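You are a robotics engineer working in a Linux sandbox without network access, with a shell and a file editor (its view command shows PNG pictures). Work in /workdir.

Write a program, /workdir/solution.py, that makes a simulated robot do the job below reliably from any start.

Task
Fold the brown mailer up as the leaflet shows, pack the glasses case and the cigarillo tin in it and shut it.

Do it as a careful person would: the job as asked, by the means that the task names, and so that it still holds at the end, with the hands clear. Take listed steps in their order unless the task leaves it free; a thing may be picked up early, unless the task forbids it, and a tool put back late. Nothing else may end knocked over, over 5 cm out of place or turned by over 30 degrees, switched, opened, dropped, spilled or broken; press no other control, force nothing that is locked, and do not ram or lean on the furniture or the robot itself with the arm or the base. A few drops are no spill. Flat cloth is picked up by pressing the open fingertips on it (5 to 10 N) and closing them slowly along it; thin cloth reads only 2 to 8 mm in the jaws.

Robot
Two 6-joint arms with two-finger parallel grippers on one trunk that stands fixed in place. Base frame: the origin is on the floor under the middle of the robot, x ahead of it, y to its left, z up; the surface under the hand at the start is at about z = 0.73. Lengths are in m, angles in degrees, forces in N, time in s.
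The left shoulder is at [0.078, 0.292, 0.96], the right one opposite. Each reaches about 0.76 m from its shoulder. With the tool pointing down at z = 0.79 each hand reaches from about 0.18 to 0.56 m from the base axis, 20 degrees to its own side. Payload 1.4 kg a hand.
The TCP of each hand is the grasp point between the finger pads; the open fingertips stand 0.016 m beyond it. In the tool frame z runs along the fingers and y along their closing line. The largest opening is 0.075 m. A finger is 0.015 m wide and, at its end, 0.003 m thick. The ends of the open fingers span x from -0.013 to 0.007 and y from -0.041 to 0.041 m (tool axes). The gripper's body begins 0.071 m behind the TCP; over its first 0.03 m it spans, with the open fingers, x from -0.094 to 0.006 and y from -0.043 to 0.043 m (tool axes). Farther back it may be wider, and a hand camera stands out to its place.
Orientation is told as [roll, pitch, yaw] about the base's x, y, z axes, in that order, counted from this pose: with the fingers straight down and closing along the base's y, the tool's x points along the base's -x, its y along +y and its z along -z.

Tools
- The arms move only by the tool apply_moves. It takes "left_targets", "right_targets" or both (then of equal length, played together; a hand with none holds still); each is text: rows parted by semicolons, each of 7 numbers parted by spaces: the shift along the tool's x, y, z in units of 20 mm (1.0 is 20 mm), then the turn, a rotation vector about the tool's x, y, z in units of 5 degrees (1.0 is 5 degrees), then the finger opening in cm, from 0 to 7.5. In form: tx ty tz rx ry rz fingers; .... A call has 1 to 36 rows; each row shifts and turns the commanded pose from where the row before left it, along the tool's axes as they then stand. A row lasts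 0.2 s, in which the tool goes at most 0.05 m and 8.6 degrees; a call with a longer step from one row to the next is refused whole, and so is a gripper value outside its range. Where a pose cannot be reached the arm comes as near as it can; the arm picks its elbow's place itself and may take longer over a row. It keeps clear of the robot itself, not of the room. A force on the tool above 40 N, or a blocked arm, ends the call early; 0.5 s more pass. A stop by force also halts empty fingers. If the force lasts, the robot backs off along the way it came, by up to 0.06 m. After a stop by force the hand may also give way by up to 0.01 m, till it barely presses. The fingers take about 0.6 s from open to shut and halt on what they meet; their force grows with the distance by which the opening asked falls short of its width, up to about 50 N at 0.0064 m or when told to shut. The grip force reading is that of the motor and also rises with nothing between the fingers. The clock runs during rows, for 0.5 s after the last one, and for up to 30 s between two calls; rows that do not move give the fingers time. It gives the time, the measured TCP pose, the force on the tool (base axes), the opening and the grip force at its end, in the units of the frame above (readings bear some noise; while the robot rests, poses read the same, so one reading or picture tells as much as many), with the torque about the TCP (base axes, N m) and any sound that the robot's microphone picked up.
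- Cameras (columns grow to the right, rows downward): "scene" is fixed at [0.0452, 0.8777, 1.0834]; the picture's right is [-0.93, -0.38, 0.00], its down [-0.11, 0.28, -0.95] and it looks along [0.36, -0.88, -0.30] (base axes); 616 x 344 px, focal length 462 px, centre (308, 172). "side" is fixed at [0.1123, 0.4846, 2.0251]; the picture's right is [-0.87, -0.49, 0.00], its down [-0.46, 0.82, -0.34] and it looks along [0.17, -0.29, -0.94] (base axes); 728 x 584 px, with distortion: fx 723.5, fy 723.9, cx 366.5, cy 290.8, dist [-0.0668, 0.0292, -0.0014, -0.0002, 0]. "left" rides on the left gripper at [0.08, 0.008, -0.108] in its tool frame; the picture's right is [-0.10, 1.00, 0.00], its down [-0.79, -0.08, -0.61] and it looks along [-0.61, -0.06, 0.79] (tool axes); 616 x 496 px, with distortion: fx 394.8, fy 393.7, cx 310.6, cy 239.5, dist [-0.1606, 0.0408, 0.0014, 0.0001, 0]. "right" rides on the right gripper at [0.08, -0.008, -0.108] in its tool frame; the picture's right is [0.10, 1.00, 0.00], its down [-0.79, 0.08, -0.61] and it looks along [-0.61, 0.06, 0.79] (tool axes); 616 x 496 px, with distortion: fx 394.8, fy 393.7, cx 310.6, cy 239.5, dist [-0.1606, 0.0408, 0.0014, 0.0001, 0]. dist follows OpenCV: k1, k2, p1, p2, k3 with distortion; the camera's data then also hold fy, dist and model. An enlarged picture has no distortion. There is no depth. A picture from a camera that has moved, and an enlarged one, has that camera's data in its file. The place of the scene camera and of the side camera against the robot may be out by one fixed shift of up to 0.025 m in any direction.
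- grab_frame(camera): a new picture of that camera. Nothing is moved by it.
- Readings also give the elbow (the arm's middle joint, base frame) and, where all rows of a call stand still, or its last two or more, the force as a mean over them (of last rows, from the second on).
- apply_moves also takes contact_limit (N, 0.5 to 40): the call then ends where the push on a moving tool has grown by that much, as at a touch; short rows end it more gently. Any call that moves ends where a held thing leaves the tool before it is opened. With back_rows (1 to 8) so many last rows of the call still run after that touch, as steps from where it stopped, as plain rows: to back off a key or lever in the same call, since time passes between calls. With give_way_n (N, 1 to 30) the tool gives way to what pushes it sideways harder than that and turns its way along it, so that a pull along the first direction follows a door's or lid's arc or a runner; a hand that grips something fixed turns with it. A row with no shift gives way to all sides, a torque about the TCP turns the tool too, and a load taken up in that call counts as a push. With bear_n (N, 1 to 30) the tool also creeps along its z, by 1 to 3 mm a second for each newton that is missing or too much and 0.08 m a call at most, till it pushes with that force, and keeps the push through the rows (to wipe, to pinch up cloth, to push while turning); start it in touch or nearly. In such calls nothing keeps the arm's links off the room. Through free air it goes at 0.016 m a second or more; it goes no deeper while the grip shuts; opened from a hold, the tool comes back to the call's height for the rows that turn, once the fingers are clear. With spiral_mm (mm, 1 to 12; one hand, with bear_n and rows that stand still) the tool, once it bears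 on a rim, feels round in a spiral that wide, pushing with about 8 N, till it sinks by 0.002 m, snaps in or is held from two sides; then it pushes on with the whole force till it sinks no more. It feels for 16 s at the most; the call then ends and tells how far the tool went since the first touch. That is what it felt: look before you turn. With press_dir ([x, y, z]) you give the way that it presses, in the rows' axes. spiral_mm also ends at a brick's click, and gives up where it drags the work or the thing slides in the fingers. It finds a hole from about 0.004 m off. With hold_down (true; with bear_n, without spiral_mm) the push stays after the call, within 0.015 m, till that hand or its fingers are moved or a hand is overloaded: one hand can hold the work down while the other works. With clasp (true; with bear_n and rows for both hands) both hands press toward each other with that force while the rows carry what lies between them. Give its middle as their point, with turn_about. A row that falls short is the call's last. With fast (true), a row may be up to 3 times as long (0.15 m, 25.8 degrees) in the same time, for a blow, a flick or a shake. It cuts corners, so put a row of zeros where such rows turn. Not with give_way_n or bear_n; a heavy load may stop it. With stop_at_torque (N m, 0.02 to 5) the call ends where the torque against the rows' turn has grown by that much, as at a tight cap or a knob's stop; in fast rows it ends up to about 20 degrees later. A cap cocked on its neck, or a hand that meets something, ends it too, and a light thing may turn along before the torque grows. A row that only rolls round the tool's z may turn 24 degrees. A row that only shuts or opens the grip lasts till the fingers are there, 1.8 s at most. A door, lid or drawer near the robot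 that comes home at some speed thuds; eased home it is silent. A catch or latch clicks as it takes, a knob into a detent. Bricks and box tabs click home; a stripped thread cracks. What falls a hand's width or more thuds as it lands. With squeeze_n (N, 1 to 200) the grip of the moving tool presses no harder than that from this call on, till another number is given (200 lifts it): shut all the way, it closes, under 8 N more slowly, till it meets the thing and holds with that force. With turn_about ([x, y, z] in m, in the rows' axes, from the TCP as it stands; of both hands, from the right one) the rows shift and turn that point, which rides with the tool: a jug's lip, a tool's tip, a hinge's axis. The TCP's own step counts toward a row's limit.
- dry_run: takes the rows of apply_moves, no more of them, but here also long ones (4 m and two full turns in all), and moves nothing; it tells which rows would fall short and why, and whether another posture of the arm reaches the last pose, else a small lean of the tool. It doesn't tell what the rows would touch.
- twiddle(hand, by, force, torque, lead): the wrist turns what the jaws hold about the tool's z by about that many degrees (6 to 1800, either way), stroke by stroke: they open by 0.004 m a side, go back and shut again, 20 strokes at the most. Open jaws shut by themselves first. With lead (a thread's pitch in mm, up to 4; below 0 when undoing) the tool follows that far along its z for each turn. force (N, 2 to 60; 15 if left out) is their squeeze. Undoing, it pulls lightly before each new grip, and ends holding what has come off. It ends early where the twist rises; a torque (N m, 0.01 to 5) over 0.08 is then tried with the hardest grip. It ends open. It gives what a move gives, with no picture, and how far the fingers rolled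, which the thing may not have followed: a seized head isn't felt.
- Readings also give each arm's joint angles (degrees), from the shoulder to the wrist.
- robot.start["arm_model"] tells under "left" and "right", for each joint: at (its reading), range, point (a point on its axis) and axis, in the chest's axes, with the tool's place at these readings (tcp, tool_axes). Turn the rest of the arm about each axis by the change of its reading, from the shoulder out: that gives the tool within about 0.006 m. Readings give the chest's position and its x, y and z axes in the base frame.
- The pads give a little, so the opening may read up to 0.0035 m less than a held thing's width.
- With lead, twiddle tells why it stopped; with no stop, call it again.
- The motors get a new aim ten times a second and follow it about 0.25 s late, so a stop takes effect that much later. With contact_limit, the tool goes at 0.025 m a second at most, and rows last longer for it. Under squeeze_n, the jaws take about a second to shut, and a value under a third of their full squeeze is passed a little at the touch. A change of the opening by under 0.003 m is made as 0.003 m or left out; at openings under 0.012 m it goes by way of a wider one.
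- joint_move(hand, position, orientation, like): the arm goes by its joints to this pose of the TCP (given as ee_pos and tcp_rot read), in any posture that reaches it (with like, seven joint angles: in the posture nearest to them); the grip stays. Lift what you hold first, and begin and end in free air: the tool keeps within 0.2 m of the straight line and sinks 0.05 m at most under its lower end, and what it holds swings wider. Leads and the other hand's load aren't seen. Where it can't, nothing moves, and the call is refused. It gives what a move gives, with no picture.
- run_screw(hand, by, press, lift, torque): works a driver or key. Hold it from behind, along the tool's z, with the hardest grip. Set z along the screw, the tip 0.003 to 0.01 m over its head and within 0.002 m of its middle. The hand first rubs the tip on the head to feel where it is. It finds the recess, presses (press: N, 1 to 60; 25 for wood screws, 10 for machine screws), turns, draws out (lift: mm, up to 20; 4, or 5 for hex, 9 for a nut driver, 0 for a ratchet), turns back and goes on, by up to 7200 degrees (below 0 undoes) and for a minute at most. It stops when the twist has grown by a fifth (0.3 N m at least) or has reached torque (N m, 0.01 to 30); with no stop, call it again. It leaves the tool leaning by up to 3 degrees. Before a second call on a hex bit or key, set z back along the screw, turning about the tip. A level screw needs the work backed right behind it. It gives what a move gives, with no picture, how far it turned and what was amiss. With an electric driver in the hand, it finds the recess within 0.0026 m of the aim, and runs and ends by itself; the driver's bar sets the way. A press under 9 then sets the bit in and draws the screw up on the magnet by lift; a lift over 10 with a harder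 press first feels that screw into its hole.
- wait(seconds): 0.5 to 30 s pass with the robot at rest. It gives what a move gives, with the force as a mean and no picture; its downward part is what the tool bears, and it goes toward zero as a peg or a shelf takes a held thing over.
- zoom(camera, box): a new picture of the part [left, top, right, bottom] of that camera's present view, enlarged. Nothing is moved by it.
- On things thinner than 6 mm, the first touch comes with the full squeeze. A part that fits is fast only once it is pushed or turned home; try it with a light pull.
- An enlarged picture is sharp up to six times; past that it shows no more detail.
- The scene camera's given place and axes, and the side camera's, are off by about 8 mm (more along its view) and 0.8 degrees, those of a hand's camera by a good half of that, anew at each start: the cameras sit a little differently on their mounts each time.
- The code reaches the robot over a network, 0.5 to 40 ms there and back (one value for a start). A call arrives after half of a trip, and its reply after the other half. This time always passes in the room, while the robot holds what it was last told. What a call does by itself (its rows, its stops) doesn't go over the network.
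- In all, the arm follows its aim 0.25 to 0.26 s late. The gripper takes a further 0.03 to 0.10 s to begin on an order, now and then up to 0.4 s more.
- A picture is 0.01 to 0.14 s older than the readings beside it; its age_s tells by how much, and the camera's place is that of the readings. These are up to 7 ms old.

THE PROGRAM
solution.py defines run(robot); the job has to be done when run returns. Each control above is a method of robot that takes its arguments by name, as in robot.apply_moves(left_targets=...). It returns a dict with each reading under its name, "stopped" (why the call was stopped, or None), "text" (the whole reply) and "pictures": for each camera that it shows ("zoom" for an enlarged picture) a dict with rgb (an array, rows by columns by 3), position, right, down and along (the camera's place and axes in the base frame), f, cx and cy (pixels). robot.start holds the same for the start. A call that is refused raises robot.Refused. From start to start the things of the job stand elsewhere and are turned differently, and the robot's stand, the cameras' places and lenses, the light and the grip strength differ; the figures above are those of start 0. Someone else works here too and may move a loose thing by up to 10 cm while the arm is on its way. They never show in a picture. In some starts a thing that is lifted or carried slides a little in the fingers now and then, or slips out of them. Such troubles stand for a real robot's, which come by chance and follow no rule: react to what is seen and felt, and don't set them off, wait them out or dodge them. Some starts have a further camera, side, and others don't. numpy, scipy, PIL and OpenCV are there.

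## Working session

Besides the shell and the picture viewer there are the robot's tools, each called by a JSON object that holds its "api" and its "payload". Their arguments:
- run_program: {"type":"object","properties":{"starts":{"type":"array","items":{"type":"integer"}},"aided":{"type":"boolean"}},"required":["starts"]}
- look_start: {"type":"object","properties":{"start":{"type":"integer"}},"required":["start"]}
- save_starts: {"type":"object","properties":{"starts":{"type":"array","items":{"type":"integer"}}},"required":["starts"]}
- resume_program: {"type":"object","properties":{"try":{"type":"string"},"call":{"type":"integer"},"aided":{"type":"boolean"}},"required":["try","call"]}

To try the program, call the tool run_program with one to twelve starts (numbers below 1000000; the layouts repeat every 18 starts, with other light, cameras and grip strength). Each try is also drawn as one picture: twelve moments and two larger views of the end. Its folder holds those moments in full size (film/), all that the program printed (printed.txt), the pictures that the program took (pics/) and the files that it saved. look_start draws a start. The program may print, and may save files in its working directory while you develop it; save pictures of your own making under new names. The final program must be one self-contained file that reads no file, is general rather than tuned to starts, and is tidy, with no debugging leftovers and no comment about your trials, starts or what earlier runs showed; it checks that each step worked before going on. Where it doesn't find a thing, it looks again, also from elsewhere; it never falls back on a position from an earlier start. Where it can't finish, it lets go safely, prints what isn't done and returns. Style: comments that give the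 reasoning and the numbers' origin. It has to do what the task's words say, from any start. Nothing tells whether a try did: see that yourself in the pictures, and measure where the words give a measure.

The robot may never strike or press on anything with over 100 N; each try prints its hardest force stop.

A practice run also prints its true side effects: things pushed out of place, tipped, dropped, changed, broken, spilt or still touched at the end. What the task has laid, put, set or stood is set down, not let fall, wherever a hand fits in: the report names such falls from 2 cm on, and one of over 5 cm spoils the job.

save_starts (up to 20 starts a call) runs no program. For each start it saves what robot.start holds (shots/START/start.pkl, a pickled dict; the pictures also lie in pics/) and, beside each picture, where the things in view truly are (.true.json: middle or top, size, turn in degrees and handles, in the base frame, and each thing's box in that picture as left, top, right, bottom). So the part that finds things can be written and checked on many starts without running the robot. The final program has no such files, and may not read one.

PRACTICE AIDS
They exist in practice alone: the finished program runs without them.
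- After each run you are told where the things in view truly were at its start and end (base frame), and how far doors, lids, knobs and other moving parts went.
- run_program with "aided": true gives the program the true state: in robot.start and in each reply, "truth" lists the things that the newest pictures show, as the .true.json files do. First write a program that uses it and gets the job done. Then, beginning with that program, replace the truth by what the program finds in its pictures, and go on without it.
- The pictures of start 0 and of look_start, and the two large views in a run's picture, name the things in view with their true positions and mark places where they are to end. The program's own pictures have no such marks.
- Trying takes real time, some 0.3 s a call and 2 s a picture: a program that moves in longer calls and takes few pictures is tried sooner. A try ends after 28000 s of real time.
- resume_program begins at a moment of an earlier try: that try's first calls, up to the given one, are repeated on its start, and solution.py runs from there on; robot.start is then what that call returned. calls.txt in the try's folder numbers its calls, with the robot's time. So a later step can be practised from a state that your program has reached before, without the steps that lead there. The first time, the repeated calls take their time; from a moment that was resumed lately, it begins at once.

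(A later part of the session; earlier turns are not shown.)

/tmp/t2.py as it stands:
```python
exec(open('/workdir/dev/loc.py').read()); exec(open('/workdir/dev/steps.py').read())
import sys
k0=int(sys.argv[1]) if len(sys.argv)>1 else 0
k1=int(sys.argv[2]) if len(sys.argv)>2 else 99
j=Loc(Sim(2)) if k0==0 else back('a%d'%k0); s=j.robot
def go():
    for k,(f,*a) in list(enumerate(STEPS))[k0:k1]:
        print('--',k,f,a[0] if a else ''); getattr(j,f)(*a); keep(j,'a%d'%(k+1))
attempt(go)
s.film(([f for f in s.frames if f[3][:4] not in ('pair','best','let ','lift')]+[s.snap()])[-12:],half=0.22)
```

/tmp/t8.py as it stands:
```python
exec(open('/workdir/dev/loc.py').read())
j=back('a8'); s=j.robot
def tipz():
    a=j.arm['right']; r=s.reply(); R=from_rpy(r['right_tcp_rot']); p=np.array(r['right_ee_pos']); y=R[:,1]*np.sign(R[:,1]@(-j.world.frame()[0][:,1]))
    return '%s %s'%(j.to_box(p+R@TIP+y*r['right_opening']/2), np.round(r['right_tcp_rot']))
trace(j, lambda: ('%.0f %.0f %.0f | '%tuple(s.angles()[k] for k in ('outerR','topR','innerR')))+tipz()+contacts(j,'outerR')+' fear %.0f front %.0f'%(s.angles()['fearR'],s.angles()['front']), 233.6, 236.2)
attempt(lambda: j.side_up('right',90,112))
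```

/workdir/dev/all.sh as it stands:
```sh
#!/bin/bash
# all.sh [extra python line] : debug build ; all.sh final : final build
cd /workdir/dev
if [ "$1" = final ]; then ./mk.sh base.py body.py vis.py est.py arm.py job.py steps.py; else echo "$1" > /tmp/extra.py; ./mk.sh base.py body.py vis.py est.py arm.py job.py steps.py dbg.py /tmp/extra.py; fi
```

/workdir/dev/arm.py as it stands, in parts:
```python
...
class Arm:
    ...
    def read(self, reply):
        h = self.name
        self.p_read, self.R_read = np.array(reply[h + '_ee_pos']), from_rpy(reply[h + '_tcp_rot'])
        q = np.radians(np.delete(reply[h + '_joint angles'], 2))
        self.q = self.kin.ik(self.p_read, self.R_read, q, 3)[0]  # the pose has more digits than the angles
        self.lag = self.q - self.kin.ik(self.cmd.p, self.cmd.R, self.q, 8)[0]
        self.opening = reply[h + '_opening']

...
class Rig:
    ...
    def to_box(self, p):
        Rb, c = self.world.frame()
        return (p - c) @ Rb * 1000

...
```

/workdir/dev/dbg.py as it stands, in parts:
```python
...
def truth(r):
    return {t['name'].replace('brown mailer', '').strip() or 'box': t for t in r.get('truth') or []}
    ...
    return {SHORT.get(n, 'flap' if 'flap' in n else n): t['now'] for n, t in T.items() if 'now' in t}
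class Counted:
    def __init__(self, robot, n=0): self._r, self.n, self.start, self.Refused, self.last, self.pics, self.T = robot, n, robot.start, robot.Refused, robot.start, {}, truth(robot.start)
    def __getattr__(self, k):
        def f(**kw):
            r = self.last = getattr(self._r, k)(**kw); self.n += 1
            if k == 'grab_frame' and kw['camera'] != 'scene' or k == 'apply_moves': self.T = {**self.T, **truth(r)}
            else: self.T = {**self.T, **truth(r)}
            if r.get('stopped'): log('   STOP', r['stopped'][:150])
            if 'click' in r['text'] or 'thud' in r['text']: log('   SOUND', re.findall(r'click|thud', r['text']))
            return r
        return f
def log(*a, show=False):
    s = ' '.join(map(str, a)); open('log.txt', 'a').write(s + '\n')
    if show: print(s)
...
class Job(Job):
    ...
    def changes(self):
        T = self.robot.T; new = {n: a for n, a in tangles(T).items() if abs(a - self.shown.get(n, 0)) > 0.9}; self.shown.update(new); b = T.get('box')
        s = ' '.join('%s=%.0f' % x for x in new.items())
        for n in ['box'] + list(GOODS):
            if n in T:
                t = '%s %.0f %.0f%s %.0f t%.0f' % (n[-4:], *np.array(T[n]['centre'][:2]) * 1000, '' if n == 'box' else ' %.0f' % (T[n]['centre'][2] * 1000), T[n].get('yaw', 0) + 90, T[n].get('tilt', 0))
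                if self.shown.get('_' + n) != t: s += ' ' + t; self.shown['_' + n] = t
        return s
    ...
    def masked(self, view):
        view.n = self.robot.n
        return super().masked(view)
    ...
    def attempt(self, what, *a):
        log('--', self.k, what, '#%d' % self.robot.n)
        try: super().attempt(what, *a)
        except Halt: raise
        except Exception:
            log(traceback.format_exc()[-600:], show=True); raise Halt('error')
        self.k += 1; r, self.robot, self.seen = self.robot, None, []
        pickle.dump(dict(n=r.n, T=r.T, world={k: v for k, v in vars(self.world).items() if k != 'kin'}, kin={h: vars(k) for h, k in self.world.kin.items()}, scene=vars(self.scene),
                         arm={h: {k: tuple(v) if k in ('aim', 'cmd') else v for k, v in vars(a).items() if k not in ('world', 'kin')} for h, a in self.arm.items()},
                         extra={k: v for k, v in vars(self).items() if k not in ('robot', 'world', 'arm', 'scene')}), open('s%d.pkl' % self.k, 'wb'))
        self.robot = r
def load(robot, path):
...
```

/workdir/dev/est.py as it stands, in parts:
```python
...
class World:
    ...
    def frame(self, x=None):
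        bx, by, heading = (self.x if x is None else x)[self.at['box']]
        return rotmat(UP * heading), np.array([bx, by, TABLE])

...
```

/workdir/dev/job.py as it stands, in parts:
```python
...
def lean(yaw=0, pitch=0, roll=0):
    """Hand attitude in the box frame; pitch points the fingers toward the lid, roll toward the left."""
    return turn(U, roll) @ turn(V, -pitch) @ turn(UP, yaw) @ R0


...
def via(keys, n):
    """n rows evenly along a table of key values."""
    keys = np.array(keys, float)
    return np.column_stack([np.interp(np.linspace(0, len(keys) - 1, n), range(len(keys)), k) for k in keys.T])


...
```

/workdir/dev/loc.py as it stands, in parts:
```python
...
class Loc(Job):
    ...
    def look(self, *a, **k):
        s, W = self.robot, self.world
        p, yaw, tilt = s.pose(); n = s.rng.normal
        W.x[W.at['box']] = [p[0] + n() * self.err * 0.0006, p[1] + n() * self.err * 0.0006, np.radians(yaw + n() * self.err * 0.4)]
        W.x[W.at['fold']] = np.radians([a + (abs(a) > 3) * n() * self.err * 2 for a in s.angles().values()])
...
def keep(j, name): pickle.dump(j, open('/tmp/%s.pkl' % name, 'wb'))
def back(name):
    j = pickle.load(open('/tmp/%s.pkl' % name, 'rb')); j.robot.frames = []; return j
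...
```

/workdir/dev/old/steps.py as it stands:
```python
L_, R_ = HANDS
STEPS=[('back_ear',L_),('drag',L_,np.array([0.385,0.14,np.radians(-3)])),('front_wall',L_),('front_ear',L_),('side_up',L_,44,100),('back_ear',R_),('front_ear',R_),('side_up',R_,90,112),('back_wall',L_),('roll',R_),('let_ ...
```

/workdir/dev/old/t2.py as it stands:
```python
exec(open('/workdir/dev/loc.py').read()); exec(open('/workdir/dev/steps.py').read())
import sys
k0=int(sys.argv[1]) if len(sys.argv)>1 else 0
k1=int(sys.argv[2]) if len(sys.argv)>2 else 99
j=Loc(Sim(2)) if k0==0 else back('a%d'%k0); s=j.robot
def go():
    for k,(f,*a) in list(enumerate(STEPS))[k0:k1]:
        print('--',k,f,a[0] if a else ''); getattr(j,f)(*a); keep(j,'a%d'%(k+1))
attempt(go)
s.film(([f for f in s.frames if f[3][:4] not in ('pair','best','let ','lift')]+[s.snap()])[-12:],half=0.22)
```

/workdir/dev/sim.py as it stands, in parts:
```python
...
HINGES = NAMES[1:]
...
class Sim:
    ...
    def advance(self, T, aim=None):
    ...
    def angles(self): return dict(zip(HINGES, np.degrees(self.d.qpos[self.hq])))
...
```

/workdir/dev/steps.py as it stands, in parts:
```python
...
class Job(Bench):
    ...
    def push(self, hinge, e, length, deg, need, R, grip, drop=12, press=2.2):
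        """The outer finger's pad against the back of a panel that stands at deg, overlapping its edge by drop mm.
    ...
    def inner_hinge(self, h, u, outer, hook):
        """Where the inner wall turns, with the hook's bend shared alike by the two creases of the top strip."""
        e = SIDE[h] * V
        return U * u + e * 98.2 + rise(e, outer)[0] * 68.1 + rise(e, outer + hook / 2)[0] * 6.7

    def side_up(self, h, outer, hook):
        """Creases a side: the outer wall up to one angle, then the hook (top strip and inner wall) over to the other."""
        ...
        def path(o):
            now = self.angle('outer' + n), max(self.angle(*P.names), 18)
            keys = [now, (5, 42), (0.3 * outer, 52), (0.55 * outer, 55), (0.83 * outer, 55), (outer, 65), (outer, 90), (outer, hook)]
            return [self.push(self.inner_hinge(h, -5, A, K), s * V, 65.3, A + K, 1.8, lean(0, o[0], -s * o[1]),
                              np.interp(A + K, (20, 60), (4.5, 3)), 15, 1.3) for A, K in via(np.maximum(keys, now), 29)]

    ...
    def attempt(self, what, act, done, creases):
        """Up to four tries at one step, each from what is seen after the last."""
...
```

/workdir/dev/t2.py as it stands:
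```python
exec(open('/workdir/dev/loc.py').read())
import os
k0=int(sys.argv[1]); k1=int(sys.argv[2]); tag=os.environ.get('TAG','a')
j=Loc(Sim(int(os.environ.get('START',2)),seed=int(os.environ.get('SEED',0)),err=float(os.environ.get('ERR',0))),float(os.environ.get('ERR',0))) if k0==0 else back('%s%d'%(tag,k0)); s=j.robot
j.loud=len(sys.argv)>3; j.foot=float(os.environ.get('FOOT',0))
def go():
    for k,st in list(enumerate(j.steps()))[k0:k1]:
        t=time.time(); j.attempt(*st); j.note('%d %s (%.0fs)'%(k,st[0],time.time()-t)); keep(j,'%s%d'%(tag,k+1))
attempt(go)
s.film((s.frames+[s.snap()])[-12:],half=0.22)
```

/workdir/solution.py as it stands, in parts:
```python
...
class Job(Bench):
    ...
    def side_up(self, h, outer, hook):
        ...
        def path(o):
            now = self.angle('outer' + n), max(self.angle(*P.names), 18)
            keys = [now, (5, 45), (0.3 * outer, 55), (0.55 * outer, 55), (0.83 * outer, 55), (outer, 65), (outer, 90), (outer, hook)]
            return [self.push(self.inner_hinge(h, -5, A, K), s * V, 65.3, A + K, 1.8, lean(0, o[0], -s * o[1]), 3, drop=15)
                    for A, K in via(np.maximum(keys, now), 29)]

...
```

```bash
cd /workdir/dev && cat >> loc.py <<'E'
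def fvec(j, pat):
    s = j.robot; f = np.zeros(6); out = []
    for i, c in enumerate(s.d.contact):
        n = s.gname[c.geom1] + '/' + s.gname[c.geom2]
        if pat in n:
            mujoco.mj_contactForce(s.m, s.d, i, f)
            if f[0] > 0.02: out.append('%s %s F%s' % (n, j.to_box(c.pos).round(), -(f[:3] @ c.frame.reshape(3, 3)) @ j.world.frame()[0]))
    return '; '.join(out)
E
sed -i "s/contacts(j,'outerR')+' fear %.0f front %.0f'%(s.angles()\['fearR'\],s.angles()\['front'\])/fvec(j,'innerR')/" /tmp/t8.py; python3 /tmp/t8.py | awk 'NR%2==0' | cut -c1-230 | head -26
```

```text
   233.9 0 18 13 | [  -4.7 -224.8   25.4] [15.  0. -6.]innerR/right_fm0 [ -10. -228.   36.] F[ 0.7  1.7 -0.4]
   234.3 1 24 17 | [  -3.8 -219.1   42. ] [14. -0. -6.]innerR/right_fm0 [  -9. -221.   47.] F[-0.1  4.3 -1.5]
   234.7 4 27 20 | [  -3.5 -210.9   55.5] [14. -0. -6.]innerR/right_fm0 [  -9. -212.   60.] F[-0.4  3.4 -1.2]
   235.1 9 31 22 | [  -3.3 -200.6   67.6] [15. -0. -6.]innerR/right_fm0 [   8. -202.   72.] F[ 0.9  2.8 -0.9]
   235.5 0 14 8 | [  -1.9 -183.5   81.4] [16. -1. -6.]
   235.9 -0 11 7 | [  -0.8 -167.7   85.9] [16. -1. -6.]
```

```bash
cd /workdir/dev && python3 - <<'E'
s=open('steps.py').read()
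s=s.replace("""            keys = [now, (5, 42), (0.3 * outer, 52), (0.55 * outer, 55), (0.83 * outer, 55), (outer, 65), (outer, 90), (outer, hook)]
            return [self.push(self.inner_hinge(h, -5, A, K), s * V, 65.3, A + K, 1.8, lean(0, o[0], -s * o[1]),
                              np.interp(A + K, (20, 60), (4.5, 3)), 15, 1.3) for A, K in via(np.maximum(keys, now), 29)]""","""            keys = [now, (3, 45), (0.3 * outer, 55), (0.55 * outer, 55), (0.83 * outer, 55), (outer, 65), (outer, 90), (outer, hook)]
            return [self.push(self.inner_hinge(h, -5, A, K), s * V, 65.3, A + K, 1.8, lean(0, o[0], -s * o[1]),
                              np.interp(A + K, (20, 60), (4.5, 3)), np.interp(A + K, (80, 105), (22, 15)), 1.5)
                    for A, K in via(np.maximum(keys, now), 29)]""")
open('steps.py','w').write(s)
E
time python3 t2.py 8 17 2>&1 | cut -c1-230 | head -40
```

```text
HALT it does not stay
real	0m16.815s
user	0m16.833s
sys	0m0.104s
```

```bash
cd /workdir/dev && sed -i "s/233.6, 236.2/233.4, 237.5/" /tmp/t8.py; python3 /tmp/t8.py | awk 'NR%2==0' | cut -c1-200 | head -26; sed -n 15,21p sim.py | cut -c1-250
```

```text
   233.7 -0 12 8 | [  -5.2 -230.1    8.6] [16.  0. -6.]innerR/right_fm0 [ -11. -234.   22.] F[-0.1  3.9 -1.2]
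   234.1 -0 15 10 | [  -5.1 -228.    14.6] [14.  0. -6.]innerR/right_fm0 [ -11. -232.   29.] F[-0.7  3.  -0.8]
   234.5 0 24 17 | [  -4.1 -218.3   33.5] [14. -0. -6.]innerR/right_fm0 [ -10. -222.   45.] F[-0.7  4.3 -1.6]
   234.9 5 27 20 | [  -3.9 -207.9   47.5] [14. -0. -6.]innerR/right_fm0 [ -10. -212.   60.] F[-0.1  3.4 -1.3]
   235.3 10 30 22 | [  -2.8 -196.4   60.5] [15. -0. -6.]innerR/right_fm0 [  -9. -201.   73.] F[-0.2  2.3 -0.5]
   235.7 14 35 25 | [  -1.5 -184.5   73.9] [15. -1. -6.]innerR/right_fm0 [  15. -187.   84.] F[-0.5  0.9 -0.1]; innerR/right_fm0 [  -7. -187.   84.] F[-0.4  1.7 -0.6]
   236.1 14 42 25 | [  -0.4 -176.8   78.2] [14. -1. -6.]innerR/right_fm0 [  -6. -177.   78.] F[-1.2  2.9 -1. ]
   236.5 15 49 26 | [   1.2 -166.1   86.9] [15. -1. -6.]innerR/right_fm0 [  -4. -166.   87.] F[-1.5  2.4 -0.7]
   236.9 0 21 8 | [  -0.7 -146.7   95.5] [16. -1. -6.]
   237.3 0 21 8 | [  -1.3 -137.1  101.6] [16. -1. -6.]
def finger():
    L = [(16, -6.5, 5.5, 3, 3), (-7, -28.5, 6, 6.5, 5), (-32, -52, 6, 15, 6), (-52, -79, 6, 22, 10)]
    lv = lambda z, a, b, tb, ta: [(a, 0, z), (b, 0, z), (a, ta, z), (b, tb, z)]
    return [np.array(lv(*a) + lv(*b), float) for a, b in zip(L, L[1:])] + [boxv((-94, 6), (0, 24), (-52, -69))]
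class Refused(Exception): pass
class Sim:
    Refused = Refused
```

```bash
cd /workdir/dev && python3 - <<'E'
s=open('steps.py').read()
s=s.replace("(3, 45), (0.3 * outer","(5, 45), (0.3 * outer").replace("""np.interp(A + K, (20, 60), (4.5, 3)), np.interp(A + K, (80, 105), (22, 15)), 1.5)
                    for A, K""","""np.interp(A + K, (20, 60), (4.5, 3)), 15, 1.5) for A, K""")
open('steps.py','w').write(s)
E
cat > /tmp/t8.py <<'E'
exec(open('/workdir/dev/loc.py').read())
j=back('a8'); s=j.robot
def adv(T, aim=None):
    if not 234.55 < s.d.time < 234.95: return Sim.advance(s,T,aim)
    real=mujoco.mj_step
    def st(m,d,n):
        real(m,d,n); print('%.2f'%d.time, np.array([s.angles()[k] for k in ('outerR','topR','innerR')]), j.to_box(d.geom_xpos[m.geom('right_fm0').id]), fvec(j,'innerR').replace('innerR/right_',''))
    mujoco.mj_step=st; Sim.advance(s,T,aim); mujoco.mj_step=real
s.advance=adv
attempt(lambda: j.side_up('right',90,112))
E
python3 /tmp/t8.py | cut -c1-160 | head -22; grep -n "<option" sim.py | cut -c1-300
```

```text
234.72 [ 0.2 23.3 17.2] [   2.9 -225.5   50.1] fm0 [ -10. -222.   45.] F[ 0.6  4.9 -1.8]
234.74 [ 0.9 22.8 16.6] [   2.8 -225.3   51. ] fm0 [ -10. -222.   46.] F[-0.6  3.  -1. ]
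234.76 [ 1.  23.1 16.8] [   2.9 -225.4   51.7] fm0 [  -9. -222.   46.] F[-0.   3.6 -1.2]
234.78 [ 1.  23.6 17.2] [   2.9 -224.9   52.6] fm0 [  -9. -221.   47.] F[-0.6  3.5 -1.2]
234.80 [ 1.2 23.2 16.8] [   3.  -224.4   53.4] fm0 [  -9. -221.   47.] F[-0.1  4.  -1.5]
234.82 [ 1.  24.1 17.6] [   3.  -224.3   54.2] fm0 [  -9. -220.   48.] F[-0.3  3.6 -1.2]
234.84 [ 1.2 23.7 17.1] [   3.  -223.8   55. ] fm0 [  -9. -220.   48.] F[-0.2  3.7 -1.3]
234.86 [ 1.  24.6 18.1] [   3.1 -223.6   55.8] fm0 [  -9. -220.   49.] F[-0.6  3.8 -1.3]
234.88 [ 1.3 24.2 17.6] [   3.1 -223.2   56.6] fm0 [  -9. -220.   49.] F[-0.3  3.9 -1.5]
234.90 [ 1.2 25.1 18.4] [   3.1 -223.    57.4] fm0 [  -9. -219.   50.] F[-0.3  3.7 -1.3]
234.92 [ 1.3 25.3 18.5] [   3.1 -221.3   58.5] fm0 [  -9. -218.   51.] F[-0.1  4.4 -1.6]
234.94 [ 1.7 25.9 19. ] [   3.  -220.8   59.4] fm0 [  -9. -217.   53.] F[ 0.1  1.7 -0.3]
234.96 [ 2.1 25.7 18.9] [   3.  -220.7   60. ] fm0 [  -9. -217.   53.] F[-0.3  3.8 -1.4]
234.98 [ 2.2 26.1 19.2] [   3.  -220.2   60.8] 
235.00 [ 2.3 26.2 19.2] [   3.1 -219.6   61.5] fm0 [  -9. -216.   54.] F[-0.2  3.9 -1.5]
235.02 [ 2.7 26.1 19.1] [   3.1 -219.3   62.1] fm0 [  -9. -215.   55.] F[ 0.1  2.3 -0.7]
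235.04 [ 2.8 26.8 19.7] [   3.2 -218.7   62.8] fm0 [  -9. -215.   56.] F[-0.2  3.8 -1.4]
235.06 [ 3.2 26.3 19.2] [   3.2 -218.2   63.5] fm0 [  -9. -215.   56.] F[-0.1  3.6 -1.3]
235.08 [ 3.5 27.2 20. ] [   3.1 -217.9   64.1] fm0 [  -9. -214.   58.] F[-0.5  3.3 -1.2]
235.10 [ 3.7 26.8 19.6] [   3.1 -217.3   64.7] fm0 [  -9. -214.   58.] F[-0.3  3.7 -1.4]
84:        xml = '<mujoco><option timestep=".002" integrator="implicitfast" cone="elliptic" impratio="10" tolerance="1e-7"/><default><geom solref=".008 1" solimp=".995 .999 .001"/></default><asset>%s</asset><worldbody>%s</worldbody><actuator>%s</actuator><equality>%s</equality><contact>%s</contact><
```

```bash
cd /workdir/dev && cat >> loc.py <<'E'
def force(j, **A):
    s = j.robot
    for n, a in A.items():
        i = HINGES.index(n); s.d.qpos[s.hq[i]] = s.m.qpos_spring[s.hq[i]] = np.radians(a); s.peak[i] = max(s.peak[i], a / 0.56 + 10 * (a > 5))
    s.advance(0.5); j.look()
E
cat > /tmp/t9.py <<'E'
exec(open('/workdir/dev/loc.py').read())
j=back('a8'); force(j,outerR=48,topR=50,innerR=9); keep(j,'a9'); print(j.changes())
E
python3 /tmp/t9.py; time python3 t2.py 9 17 2>&1 | cut -c1-230 | head -40
```

```text
front=89 fearR=86 outerR=47 topR=50 innerR=9
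283.4 9 raise the back wall and roll the right side (15s) | back=83 fearR=90 bearR=90 outerR=89 topR=91 innerR=77 | box 376 168 4.7 t0 | 
303.3 10 roll the left side (4s) | fearL=90 bearL=90 outerL=89 topL=84 innerL=84 | box 356 167 7.4 t0 | 
343.9 11 pack the glasses case (6s) |  | box 384 171 -0.4 t0 | 
363.8 12 pack the cigarillo tin (4s) |  | box 380 171 -0.3 t0 | 
396.6 13 fold the flap (17s) | front=89 flap=54 | box 378 167 -0.9 t0 | 
411.9 14 fold the right wing (5s) | wingR=102 | box 379 168 -0.2 t0 | 
440.0 15 fold the left wing (12s) | wingL=103 | box 382 168 -1.5 t0 | 
HALT it does not stay
real	1m38.712s
user	1m38.660s
sys	0m0.148s
```

```bash
cd /workdir/dev && ./all.sh ''; python3 t2.py 16 17 v 2>&1 | cut -c1-200 | head -12
```

```text
441.5 let_go:137 |  | box 381 168 -1.4 t0 | front/Rfp0:14.6 front/Rfp1:15.1 front/Rfm0:20.5 front/Rfm1:21.1 fearL/outerL:0.1 fearR/outerR:0.2 bearL/outerL:1.0 bearL/innerL:1.6 bearR/outerR:1.1 bearR/t
442.8 let_go:139 |  | box 381 168 -1.4 t0 | fearL/outerL:0.1 fearR/outerR:0.1 bearL/outerL:1.0 bearL/innerL:1.6 bearR/outerR:1.1 bearR/topR:6.9 bearR/innerR:1.9 case/tin:0.8
459.7 shut:438 | front=84 lid=76 flap=90 | box 393 169 -1.5 t0 | fearL/outerL:0.1 fearR/outerR:0.2 bearL/outerL:1.0 bearL/innerL:1.6 bearR/outerR:1.1 bearR/topR:7.8 bearR/innerR:1.9 case/tin:2.4 flap/
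462.8 shut:439 | lid=100 flap=79 innerR=79 | box 370 172 -2.1 t0 | flap/front:5.7 fearL/outerL:0.6 fearL/innerL:0.9 fearR/outerR:0.8 fearR/innerR:1.5 Lfp0/lid:16.8 bearL/outerL:0.7 bearL/innerL:1.1 be
464.5 shut:440 | lid=75 flap=89 innerR=77 | box 368 173 -2.4 t0 | flap/front:5.6 fearL/outerL:0.4 fearL/innerL:0.6 fearR/outerR:0.6 fearR/topR:1.0 fearR/innerR:0.6 Lfp0/lid:15.1 flap/innerL:0.4 flap/i
470.5 shut:447 | lid=99 flap=-17 | box 372 174 -2.5 t0 | flap/front:9.5 fearL/outerL:0.5 fearL/innerL:0.7 fearR/outerR:0.6 fearR/topR:3.6 fearR/innerR:0.9 bearL/outerL:0.8 bearL/innerL:1.3 bearR/outer
472.6 shut:448 | lid=57 flap=5 | box 372 174 -2.3 t0 | flap/front:4.8 fearL/outerL:0.5 fearL/innerL:0.7 fearR/outerR:0.6 fearR/topR:3.5 fearR/innerR:0.9 Lfp0/lid:6.9 bearL/outerL:0.7 bearL/innerL:1.1 
481.1 shut:438 | lid=93 | box 379 175 -2.8 t0 | fearL/outerL:0.4 fearL/innerL:0.6 fearR/outerR:0.6 fearR/topR:2.6 fearR/innerR:0.8 bearL/outerL:0.7 bearL/innerL:1.2 bearR/outerR:0.8 bearR/topR:6.3 bea
484.2 shut:439 | lid=98 flap=-17 | box 380 174 -2.8 t0 | fearL/outerL:0.5 fearL/innerL:0.7 fearR/outerR:0.7 fearR/topR:0.6 fearR/innerR:0.8 flap/Lfm0:4.5 bearL/outerL:0.7 bearL/innerL:1.1 bearR/outerR
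485.9 shut:440 | lid=73 flap=9 | box 381 174 -2.8 t0 | flap/front:4.0 front/tin:1.1 fearL/outerL:0.4 fearL/innerL:0.7 fearR/outerR:0.6 fearR/innerR:0.9 Lfp0/lid:7.2 bearL/outerL:0.7 bearL/innerL:1.1 b
492.3 shut:447 | lid=99 flap=-24 | box 382 175 -2.8 t0 | fearL/outerL:0.5 fearL/innerL:0.8 fearR/outerR:0.6 fearR/topR:1.1 fearR/innerR:0.7 flap/Lfm0:0.8 bearL/outerL:1.0 bearL/innerL:1.6 bearR/outerR
494.4 shut:448 | lid=58 flap=-6 | box 382 175 -2.8 t0 | flap/front:3.8 fearL/outerL:0.5 fearL/innerL:0.7 fearR/outerR:0.6 fearR/topR:1.2 fearR/innerR:0.8 Lfp0/lid:6.6 bearL/outerL:0.7 bearL/innerL:1.1
```

{"api": "run_program", "payload": {"starts": [2,0,16,13], "aided": true}}

```text
start 2: the program ran to its end; ended at 50 s after 30 calls; force stops 0; side effects: none; picture: runs/048_start2/film.png
truly, at the start (base frame, m): brown mailer middle [0.346, 0.14, 0.731], turned -106.0 degrees; glasses case middle [0.405, -0.208, 0.748], turned -117.0 degrees; brown mailer inside top [0.35, 0.138, 0.733], turned -106.0 degrees; cigarillo tin middle [0.483, -0.248, 0.747], turned -117.0 degrees; brown mailer left outer wall middle [0.383, 0.267, 0.731], turned to -0.0 degrees (shut 90.0, open 0.0); brown mailer front wall middle [0.257, 0.165, 0.731], turned to 0.0 degrees (shut 90.0, open 0.0); brown mailer left front ear middle [0.291, 0.281, 0.731], turned to -0.0 degrees (shut 90.0, open 0.0); brown mailer back wall middle [0.435, 0.114, 0.731], turned to -0.0 degrees (shut 90.0, open 0.0); brown mailer left wall top middle [0.393, 0.303, 0.731], turned to 0.0 degrees (shut 90.0, open 0.0); brown mailer left back ear middle [0.468, 0.231, 0.731], turned to 0.0 degrees (shut 90.0, open 0.0); brown mailer left inner wall middle [0.403, 0.338, 0.731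], turned to 0.0 degrees (shut 90.0, open 0.0); brown mailer right outer wall middle [0.309, 0.012, 0.731], turned to -0.0 degrees (shut 90.0, open 0.0); brown mailer right front ear middle [0.224, 0.048, 0.731], turned to -0.0 degrees (shut 90.0, open 0.0); brown mailer right back ear middle [0.4, -0.002, 0.731], turned to 0.0 degrees (shut 90.0, open 0.0); brown mailer lid middle [0.523, 0.088, 0.731], turned to -0.0 degrees (shut 90.0, open 0.0); brown mailer left lid wing middle [0.554, 0.196, 0.731], turned to 0.0 degrees (shut 90.0, open 0.0)
truly, at the end (base frame, m): brown mailer middle [0.346, 0.14, 0.731], turned -106.0 degrees; glasses case middle [0.405, -0.208, 0.748], turned -117.0 degrees; brown mailer inside top [0.35, 0.138, 0.733], turned -106.0 degrees; cigarillo tin middle [0.483, -0.248, 0.747], turned -117.0 degrees; brown mailer left inner wall middle [0.403, 0.338, 0.731], turned to 0.0 degrees (shut 90.0, open 0.0); brown mailer left front ear middle [0.291, 0.281, 0.731], turned to -0.0 degrees (shut 90.0, open 0.0); grey parts board middle [0.443, -0.228, 0.734], turned -117.0 degrees; brown mailer left wall top middle [0.393, 0.303, 0.731], turned to 0.0 degrees (shut 90.0, open 0.0); brown mailer left outer wall middle [0.383, 0.267, 0.731], turned to -0.0 degrees (shut 90.0, open 0.0); brown mailer right inner wall middle [0.289, -0.059, 0.731], turned to 0.0 degrees (shut 90.0, open 0.0); brown mailer right wall top middle [0.299, -0.024, 0.731], turned to 0.0 degrees (shut 90.0, open 0.0); brown mailer left back ear middle [0.468, 0.231, 0.731], turned to 0.0 degrees (shut 90.0, open 0.0); brown mailer front wall middle [0.257, 0.165, 0.731], turned to 0.0 degrees (shut 90.0, open 0.0); brown mailer right outer wall middle [0.309,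 0.012, 0.731], turned to -0.0 degrees (shut 90.0, open 0.0); brown mailer right back ear middle [0.4, -0.002, 0.731], turned to 0.0 degrees (shut 90.0, open 0.0); brown mailer right lid wing middle [0.492, -0.02, 0.731], turned to 0.0 degrees (shut 90.0, open 0.0)
truly, parts that move: brown mailer left outer wall turns from 90 (shut) to 0 (open) degrees: -0 at the start, -0 to -0 on the way, -0 at the end; brown mailer front wall turns from 90 (shut) to 0 (open) degrees: 0 at the start, 0 to 0 on the way, 0 at the end; brown mailer left front ear turns from 90 (shut) to 0 (open) degrees: -0 at the start, -0 to -0 on the way, -0 at the end; brown mailer back wall turns from 90 (shut) to 0 (open) degrees: -0 at the start, -0 to -0 on the way, -0 at the end; brown mailer left wall top turns from 90 (shut) to 0 (open) degrees: 0 at the start, 0 to 0 on the way, 0 at the end; brown mailer left back ear turns from 90 (shut) to 0 (open) degrees: 0 at the start, 0 to 0 on the way, 0 at the end; brown mailer left inner wall turns from 90 (shut) to 0 (open) degrees: 0 at the start, 0 to 0 on the way, 0 at the end; brown mailer right outer wall turns from 90 (shut) to 0 (open) degrees: -0 at the start, -0 to -0 on the way, -0 at the end
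                           ~~~~~~~~~~~~^^^^^^
  File "solution.py", line 1169, in hold
    self.look()
    ~~~~~~~~~^^
  File "solution.py", line 1869, in look
    finally: self.record('look', pre, self.seen, (slid, sd, folds), self.where() + ' %.1fs' % (time.process_time() - t)); self.seen = []
                                                                    ~~~~~~~~~~^^
  File "solution.py", line 1831, in where
    return '%5.1f #%d %s:%d' % (self.robot.last['time_s'], self.robot.n, f.f_code.co_name, f.f_lineno)
                                ~~~~~~~~~~~~~~~^^^^^^^^^^
KeyError: 'time_s'

Not done: fold the left back ear (error).
END 50 s

start 0: the program ran to its end; ended at 50 s after 30 calls; force stops 0; side effects: none; picture: runs/048_start0/film.png
truly, at the start (base frame, m): brown mailer middle [0.273, 0.217, 0.731], turned -105.0 degrees; glasses case middle [0.31, -0.233, 0.748], turned -9.0 degrees; brown mailer inside top [0.277, 0.216, 0.733], turned -105.0 degrees; cigarillo tin middle [0.324, -0.147, 0.747], turned -9.0 degrees; brown mailer right inner wall middle [0.219, 0.017, 0.731], turned to 0.0 degrees (shut 90.0, open 0.0); brown mailer right wall top middle [0.229, 0.053, 0.731], turned to 0.0 degrees (shut 90.0, open 0.0); brown mailer right outer wall middle [0.239, 0.089, 0.731], turned to -0.0 degrees (shut 90.0, open 0.0); brown mailer right back ear middle [0.33, 0.076, 0.731], turned to 0.0 degrees (shut 90.0, open 0.0); brown mailer back wall middle [0.363, 0.193, 0.731], turned to -0.0 degrees (shut 90.0, open 0.0); grey parts board middle [0.317, -0.191, 0.734], turned -9.0 degrees; brown mailer front wall middle [0.184, 0.241, 0.731], turned to 0.0 degrees (shut 90.0, open 0.0); brown mailer right lid wing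 middle [0.422, 0.06, 0.731], turned to 0.0 degrees (shut 90.0, open 0.0); brown mailer right front ear middle [0.153, 0.124, 0.731], turned to -0.0 degrees (shut 90.0, open 0.0); brown mailer left outer wall middle [0.308, 0.345, 0.731], turned to -0.0 degrees (shut 90.0, open 0.0); brown mailer left back ear middle [0.394, 0.31, 0.731], turned to 0.0 degrees (shut 90.0, open 0.0); brown mailer lid middle [0.451, 0.169, 0.731], turned to -0.0 degrees (shut 90.0, open 0.0)
truly, at the end (base frame, m): brown mailer middle [0.273, 0.217, 0.731], turned -105.0 degrees; glasses case middle [0.31, -0.233, 0.748], turned -9.0 degrees; brown mailer inside top [0.277, 0.216, 0.733], turned -105.0 degrees; cigarillo tin middle [0.324, -0.147, 0.747], turned -9.0 degrees; brown mailer left inner wall middle [0.327, 0.416, 0.731], turned to 0.0 degrees (shut 90.0, open 0.0); brown mailer left wall top middle [0.318, 0.381, 0.731], turned to 0.0 degrees (shut 90.0, open 0.0); grey parts board middle [0.317, -0.191, 0.734], turned -9.0 degrees; brown mailer left outer wall middle [0.308, 0.345, 0.731], turned to -0.0 degrees (shut 90.0, open 0.0); brown mailer left front ear middle [0.217, 0.358, 0.731], turned to -0.0 degrees (shut 90.0, open 0.0); brown mailer left back ear middle [0.394, 0.31, 0.731], turned to 0.0 degrees (shut 90.0, open 0.0); brown mailer front wall middle [0.184, 0.241, 0.731], turned to 0.0 degrees (shut 90.0, open 0.0); brown mailer left lid wing middle [0.481, 0.277, 0.731], turned to 0.0 degrees (shut 90.0, open 0.0); brown mailer back wall middle [0.363, 0.193, 0.731], turned to -0.0 degrees (shut 90.0, open 0.0); brown mailer right inner wall middle [0.219, 0.017, 0.731], turned to 0.0 degrees (shut 90.0, open 0.0); brown mailer lid middle [0.451,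 0.169, 0.731], turned to -0.0 degrees (shut 90.0, open 0.0); brown mailer right wall top middle [0.229, 0.053, 0.731], turned to 0.0 degrees (shut 90.0, open 0.0)
truly, parts that move: brown mailer right inner wall turns from 90 (shut) to 0 (open) degrees: 0 at the start, 0 to 0 on the way, 0 at the end; brown mailer right wall top turns from 90 (shut) to 0 (open) degrees: 0 at the start, 0 to 0 on the way, 0 at the end; brown mailer right outer wall turns from 90 (shut) to 0 (open) degrees: -0 at the start, -0 to -0 on the way, -0 at the end; brown mailer right back ear turns from 90 (shut) to 0 (open) degrees: 0 at the start, 0 to 0 on the way, 0 at the end; brown mailer back wall turns from 90 (shut) to 0 (open) degrees: -0 at the start, -0 to -0 on the way, -0 at the end; brown mailer front wall turns from 90 (shut) to 0 (open) degrees: 0 at the start, 0 to 0 on the way, 0 at the end; brown mailer right lid wing turns from 90 (shut) to 0 (open) degrees: 0 at the start, 0 to 0 on the way, 0 at the end; brown mailer right front ear turns from 90 (shut) to 0 (open) degrees: -0 at the start, -0 to -0 on the way, -0 at the end
                           ~~~~~~~~~~~~^^^^^^
  File "solution.py", line 1169, in hold
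    self.look()
    ~~~~~~~~~^^
  File "solution.py", line 1869, in look
    finally: self.record('look', pre, self.seen, (slid, sd, folds), self.where() + ' %.1fs' % (time.process_time() - t)); self.seen = []
                                                                    ~~~~~~~~~~^^
  File "solution.py", line 1831, in where
    return '%5.1f #%d %s:%d' % (self.robot.last['time_s'], self.robot.n, f.f_code.co_name, f.f_lineno)
                                ~~~~~~~~~~~~~~~^^^^^^^^^^
KeyError: 'time_s'

Not done: fold the left back ear (error).
END 50 s

start 16: the program ran to its end; ended at 53 s after 30 calls; force stops 0; side effects: none; picture: runs/048_start16/film.png
truly, at the start (base frame, m): brown mailer middle [0.479, 0.155, 0.731], turned -79.0 degrees; glasses case middle [0.584, -0.177, 0.748], turned 116.0 degrees; brown mailer inside top [0.483, 0.156, 0.733], turned -79.0 degrees; cigarillo tin middle [0.505, -0.216, 0.747], turned 116.0 degrees; brown mailer left inner wall middle [0.439, 0.358, 0.731], turned to 0.0 degrees (shut 90.0, open 0.0); brown mailer left wall top middle [0.446, 0.322, 0.731], turned to 0.0 degrees (shut 90.0, open 0.0); brown mailer left front ear middle [0.366, 0.256, 0.731], turned to -0.0 degrees (shut 90.0, open 0.0); brown mailer left outer wall middle [0.453, 0.285, 0.731], turned to -0.0 degrees (shut 90.0, open 0.0); brown mailer left back ear middle [0.546, 0.292, 0.731], turned to 0.0 degrees (shut 90.0, open 0.0); grey parts board middle [0.545, -0.197, 0.734], turned 116.0 degrees; brown mailer left lid wing middle [0.639, 0.301, 0.731], turned to 0.0 degrees (shut 90.0, open 0.0)
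truly, at the end (base frame, m): brown mailer middle [0.479, 0.155, 0.731], turned -79.0 degrees; glasses case middle [0.584, -0.177, 0.748], turned 116.0 degrees; brown mailer inside top [0.483, 0.156, 0.733], turned -79.0 degrees; cigarillo tin middle [0.505, -0.216, 0.747], turned 116.0 degrees; brown mailer left inner wall middle [0.439, 0.358, 0.731], turned to 0.0 degrees (shut 90.0, open 0.0); brown mailer left wall top middle [0.446, 0.322, 0.731], turned to 0.0 degrees (shut 90.0, open 0.0); brown mailer left front ear middle [0.366, 0.256, 0.731], turned to -0.0 degrees (shut 90.0, open 0.0); brown mailer left outer wall middle [0.453, 0.285, 0.731], turned to -0.0 degrees (shut 90.0, open 0.0); grey parts board middle [0.545, -0.197, 0.734], turned 116.0 degrees; brown mailer left back ear middle [0.546, 0.292, 0.731], turned to 0.0 degrees (shut 90.0, open 0.0); brown mailer front wall middle [0.388, 0.137, 0.731], turned to 0.0 degrees (shut 90.0, open 0.0); brown mailer right front ear middle [0.413, 0.018, 0.731], turned to -0.0 degrees (shut 90.0, open 0.0); brown mailer right inner wall middle [0.52, -0.047, 0.731], turned to 0.0 degrees (shut 90.0, open 0.0); brown mailer right wall top middle [0.513, -0.011, 0.731], turned to 0.0 degrees (shut 90.0, open 0.0); brown mailer right outer wall middle [0.505, 0.025, 0.731], turned to -0.0 degrees (shut 90.0, open 0.0); brown mailer left lid wing middle [0.639, 0.301, 0.731], turned to 0.0 degrees (shut 90.0, open 0.0)
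truly, parts that move: brown mailer left inner wall turns from 90 (shut) to 0 (open) degrees: 0 at the start, 0 to 0 on the way, 0 at the end; brown mailer left wall top turns from 90 (shut) to 0 (open) degrees: 0 at the start, 0 to 0 on the way, 0 at the end; brown mailer left front ear turns from 90 (shut) to 0 (open) degrees: -0 at the start, -0 to -0 on the way, -0 at the end; brown mailer left outer wall turns from 90 (shut) to 0 (open) degrees: -0 at the start, -0 to -0 on the way, -0 at the end; brown mailer left back ear turns from 90 (shut) to 0 (open) degrees: 0 at the start, 0 to 0 on the way, 0 at the end; brown mailer left lid wing turns from 90 (shut) to 0 (open) degrees: 0 at the start, 0 to 0 on the way, 0 at the end; brown mailer right front ear turns from 90 (shut) to 0 (open) degrees: -0 at the start, -0 to -0 on the way, -0 at the end; brown mailer right inner wall turns from 90 (shut) to 0 (open) degrees: 0 at the start, 0 to 0 on the way, 0 at the end
                           ~~~~~~~~~~~~^^^^^^
  File "solution.py", line 1169, in hold
    self.look()
    ~~~~~~~~~^^
  File "solution.py", line 1869, in look
    finally: self.record('look', pre, self.seen, (slid, sd, folds), self.where() + ' %.1fs' % (time.process_time() - t)); self.seen = []
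                                                                    ~~~~~~~~~~^^
  File "solution.py", line 1831, in where
    return '%5.1f #%d %s:%d' % (self.robot.last['time_s'], self.robot.n, f.f_code.co_name, f.f_lineno)
                                ~~~~~~~~~~~~~~~^^^^^^^^^^
KeyError: 'time_s'

Not done: fold the left back ear (error).
END 53 s

start 13: the program ran to its end; ended at 52 s after 30 calls; force stops 0; side effects: none; picture: runs/048_start13/film.png
truly, at the start (base frame, m): brown mailer middle [0.368, 0.252, 0.731], turned -46.0 degrees; glasses case middle [0.464, -0.255, 0.748], turned 45.0 degrees; brown mailer inside top [0.37, 0.255, 0.733], turned -46.0 degrees; cigarillo tin middle [0.402, -0.193, 0.747], turned 45.0 degrees; brown mailer right front ear middle [0.387, 0.101, 0.731], turned to -0.0 degrees (shut 90.0, open 0.0); grey parts board middle [0.434, -0.225, 0.734], turned 45.0 degrees; brown mailer front wall middle [0.301, 0.187, 0.731], turned to 0.0 degrees (shut 90.0, open 0.0); brown mailer left front ear middle [0.217, 0.275, 0.731], turned to -0.0 degrees (shut 90.0, open 0.0); brown mailer right inner wall middle [0.512, 0.104, 0.731], turned to 0.0 degrees (shut 90.0, open 0.0); brown mailer right wall top middle [0.486, 0.13, 0.731], turned to 0.0 degrees (shut 90.0, open 0.0); brown mailer left outer wall middle [0.275, 0.347, 0.731], turned to -0.0 degrees (shut 90.0, open 0.0); brown mailer right outer wall middle [0.46, 0.157, 0.731], turned to -0.0 degrees (shut 90.0, open 0.0); brown mailer left wall top middle [0.249, 0.373, 0.731], turned to 0.0 degrees (shut 90.0, open 0.0); brown mailer back wall middle [0.434, 0.317, 0.731], turned to -0.0 degrees (shut 90.0, open 0.0); brown mailer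 left inner wall middle [0.223, 0.4, 0.731], turned to 0.0 degrees (shut 90.0, open 0.0); brown mailer left back ear middle [0.348, 0.403, 0.731], turned to 0.0 degrees (shut 90.0, open 0.0)
truly, at the end (base frame, m): brown mailer middle [0.367, 0.252, 0.732], turned -46.0 degrees; glasses case middle [0.464, -0.255, 0.748], turned 45.0 degrees; brown mailer inside top [0.37, 0.255, 0.733], turned -46.0 degrees; cigarillo tin middle [0.402, -0.193, 0.747], turned 45.0 degrees; brown mailer left back ear middle [0.348, 0.403, 0.732], turned to 0.0 degrees (shut 90.0, open 0.0); brown mailer left wall top middle [0.249, 0.373, 0.732], turned to 0.0 degrees (shut 90.0, open 0.0); brown mailer left outer wall middle [0.275, 0.347, 0.732], turned to 0.0 degrees (shut 90.0, open 0.0); brown mailer left inner wall middle [0.223, 0.4, 0.732], turned to 0.0 degrees (shut 90.0, open 0.0); brown mailer left lid wing middle [0.421, 0.461, 0.732], turned to 0.0 degrees (shut 90.0, open 0.0); grey parts board middle [0.434, -0.225, 0.734], turned 45.0 degrees; brown mailer left front ear middle [0.217, 0.275, 0.732], turned to 0.0 degrees (shut 90.0, open 0.0); brown mailer back wall middle [0.434, 0.317, 0.732], turned to -0.0 degrees (shut 90.0, open 0.0); brown mailer lid middle [0.499, 0.381, 0.731], turned to 0.0 degrees (shut 90.0, open 0.0); brown mailer front wall middle [0.301, 0.187, 0.732], turned to 0.0 degrees (shut 90.0, open 0.0); brown mailer tuck flap middle [0.562, 0.442, 0.731], turned to 0.0 degrees (shut 90.0, open 0.0); brown mailer right back ear middle [0.518, 0.229, 0.732], turned to 0.0 degrees (shut 90.0, open 0.0)
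truly, parts that move: brown mailer right front ear turns from 90 (shut) to 0 (open) degrees: -0 at the start, -0 to -0 on the way, 0 at the end; brown mailer front wall turns from 90 (shut) to 0 (open) degrees: 0 at the start, 0 to 0 on the way, 0 at the end; brown mailer left front ear turns from 90 (shut) to 0 (open) degrees: -0 at the start, -0 to -0 on the way, 0 at the end; brown mailer right inner wall turns from 90 (shut) to 0 (open) degrees: 0 at the start, 0 to 0 on the way, -0 at the end; brown mailer right wall top turns from 90 (shut) to 0 (open) degrees: 0 at the start, 0 to 0 on the way, -0 at the end; brown mailer left outer wall turns from 90 (shut) to 0 (open) degrees: -0 at the start, -0 to -0 on the way, 0 at the end; brown mailer right outer wall turns from 90 (shut) to 0 (open) degrees: -0 at the start, -0 to -0 on the way, 0 at the end; brown mailer left wall top turns from 90 (shut) to 0 (open) degrees: 0 at the start, 0 to 0 on the way, 0 at the end
                           ~~~~~~~~~~~~^^^^^^
  File "solution.py", line 1169, in hold
    self.look()
    ~~~~~~~~~^^
  File "solution.py", line 1869, in look
    finally: self.record('look', pre, self.seen, (slid, sd, folds), self.where() + ' %.1fs' % (time.process_time() - t)); self.seen = []
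                                                                    ~~~~~~~~~~^^
  File "solution.py", line 1831, in where
    return '%5.1f #%d %s:%d' % (self.robot.last['time_s'], self.robot.n, f.f_code.co_name, f.f_lineno)
                                ~~~~~~~~~~~~~~~^^^^^^^^^^
KeyError: 'time_s'

Not done: fold the left back ear (error).
END 52 s
```

```bash
cd /workdir/dev && python3 - <<'E'
s=open('dbg.py').read()
s=s.replace("r = self.last = getattr(self._r, k)(**kw); self.n += 1","r = getattr(self._r, k)(**kw); self.n += 1\n            if 'time_s' in r: self.last = r")
s=s.replace("""            if k == 'grab_frame' and kw['camera'] != 'scene' or k == 'apply_moves': self.T = {**self.T, **truth(r)}
            else: self.T = {**self.T, **truth(r)}
""","            self.T = {**self.T, **truth(r)}\n")
s=s.replace("if 'click' in r['text'] or 'thud' in r['text']","if 'click' in r.get('text', '') or 'thud' in r.get('text', '')")
s=s.replace("log(traceback.format_exc()[-600:], show=True)","log(traceback.format_exc()); print('ERROR')")
open('dbg.py','w').write(s)
E
cd ../runs; for s in 2 0 16 13; do grep -E "CALIB|arms|option|hold" 048_start$s/log.txt | cut -c1-330; done; ls 048_start2 048_start2/pics | tr '\n' ' '; tail -5 048_start2/calls.txt | cut -c1-150
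```

```text
 35.5 #22 attempt:1765 CALIB m0.92 box [-0.7 -0.2  0. ]  
arms [-0.   0.1  0.   1.4  2.1  0.5] [-0.3  0.2  0.2  0.  -0.7 -1.8] [1.  5.7 0.3] [ 7.4 -3.7  5.3] {'glasses case': array([ 408.6, -209.7,   63.9]), 'cigarillo tin': array([ 486. , -248.1,   63.5])}
   hold right [ 34. -21.   4.] [ 38. -20. -15.]
  File "solution.py", line 1169, in hold
 34.9 #22 attempt:1765 CALIB m0.91 box [ 0.2 -0.3  0.1]  
arms [ 0.2 -0.1  0.1 -3.4  2.1 -2.7] [ 0.4  0.3  0.  -3.   3.5  2.1] [ 6.5 -1.9 -7.2] [ 6.6 -1.5 -4.1] {'glasses case': array([ 316.9, -226. ,  171.5]), 'cigarillo tin': array([ 329.9, -140.1,  171.4])}
   hold right [ 30. -17.   6.] [  0. -45.  90.]
  File "solution.py", line 1169, in hold
 37.5 #22 attempt:1765 CALIB m0.94 box [-0.5  1.4  0.2]  
arms [ 0.   0.   0.1 -1.9  0.6 -0.1] [ 0.8  0.2 -0.1  1.3  3.9 -2.7] [-4.1 -2.2 -3.8] [ 1.5  0.5 -6.1] {'glasses case': array([ 582. , -174.8,  117. ]), 'cigarillo tin': array([ 503.7, -213.5,  116.1])}
   hold right [ 34. -21.   4.] [ 38. -20. -15.]
  File "solution.py", line 1169, in hold
 35.6 #22 attempt:1765 CALIB m0.93 box [-2.3 -0.4  0.5]  
arms [ 0.   0.1 -0.1 -2.   0.9  2.8] [-0.3  0.6  0.4 -1.2 -0.4 -2.8] [-0.8 -0.7  3.1] [5.  1.  2.4] {'glasses case': array([ 460.8, -252.5,   45.3]), 'cigarillo tin': array([ 398.9, -192.8,   45.7])}
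   hold right [ 33. -19.   6.] [  2. -40.  23.]
  File "solution.py", line 1169, in hold
048_start2: calls.txt film film.png kin.pkl log.txt looks.pkl pics printed.txt s1.pkl solution.py  048_start2/pics: 000_left.json 000_left.png 000_right.json 000_right.png 000_scene.json 000_scene.png 000_side.json 000_side.png 002_left.json 002_left.png 003_right.json 003_right.png 005_left.json 005_left.png 006_right.json 006_right.png 007_scene.json 007_scene.png 011_left.json 011_left.png 014_left.json 014_left.png 016_left.json 016_left.png 020_right.json 020_right.png 023_right.json 023_right.png 025_right.json 025_right.png 029_left.json 029_left.png 030_right.json 030_right.png 031_zoom.json 031_zoom.png 26 40.5 s zoom
27 42.3 s apply_moves
28 43.6 s apply_moves
29 46.1 s apply_moves
30 49.6 s apply_moves
```

```bash
cd /workdir/dev && python3 - <<'E'
s=open('dbg.py').read()
s=s.replace("if 'time_s' in r: self.last = r","if 'time_s' in r: self.last = r\n            self.npic += len(r.get('pictures') or ())")
s=s.replace("class Counted:\n","class Counted:\n    npic = 0\n").replace("view.n = self.robot.n","view.n = self.robot.npic")
open('dbg.py','w').write(s)
E
./all.sh ''; cd ..; python3 -c "
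import pickle
f=open('runs/048_start2/looks.pkl','rb')
r=pickle.load(f); print(r.keys(), [(v['name'],v.get('n')) for v in r['views']], r['folds'])"; cat runs/048_start2/calls.txt | head -14 | tr '\n' ';'
```

```text
dict_keys(['kind', 'where', 'pre', 'post', 'views', 'args', 'box', 'folds']) [('left', 2), ('right', 3), ('left', 5), ('right', 6), ('scene', 7), ('left', 10), ('left', 12), ('left', 14), ('right', 17), ('right', 19), ('right', 21)] {'outerL': -0.0, 'front': 0.0, 'fearL': -0.0, 'back': -0.0, 'topL': 0.0, 'bearL': 0.0, 'innerL': 0.0, 'outerR': -0.0, 'fearR': -0.0, 'bearR': 0.0, 'lid': -0.0, 'wingL': 0.0, 'innerR': 0.0, 'topR': 0.0, 'flap': -0.0, 'wingR': 0.0}
1 3.0 s apply_moves;2 3.0 s grab_frame;3 3.0 s grab_frame;4 4.8 s apply_moves;5 4.8 s grab_frame;6 4.8 s grab_frame;7 4.9 s grab_frame;8 10.2 s apply_moves;9 12.9 s apply_moves;10 13.0 s grab_frame;11 15.7 s apply_moves;12 15.7 s grab_frame;13 19.6 s apply_moves;14 19.6 s grab_frame;
```

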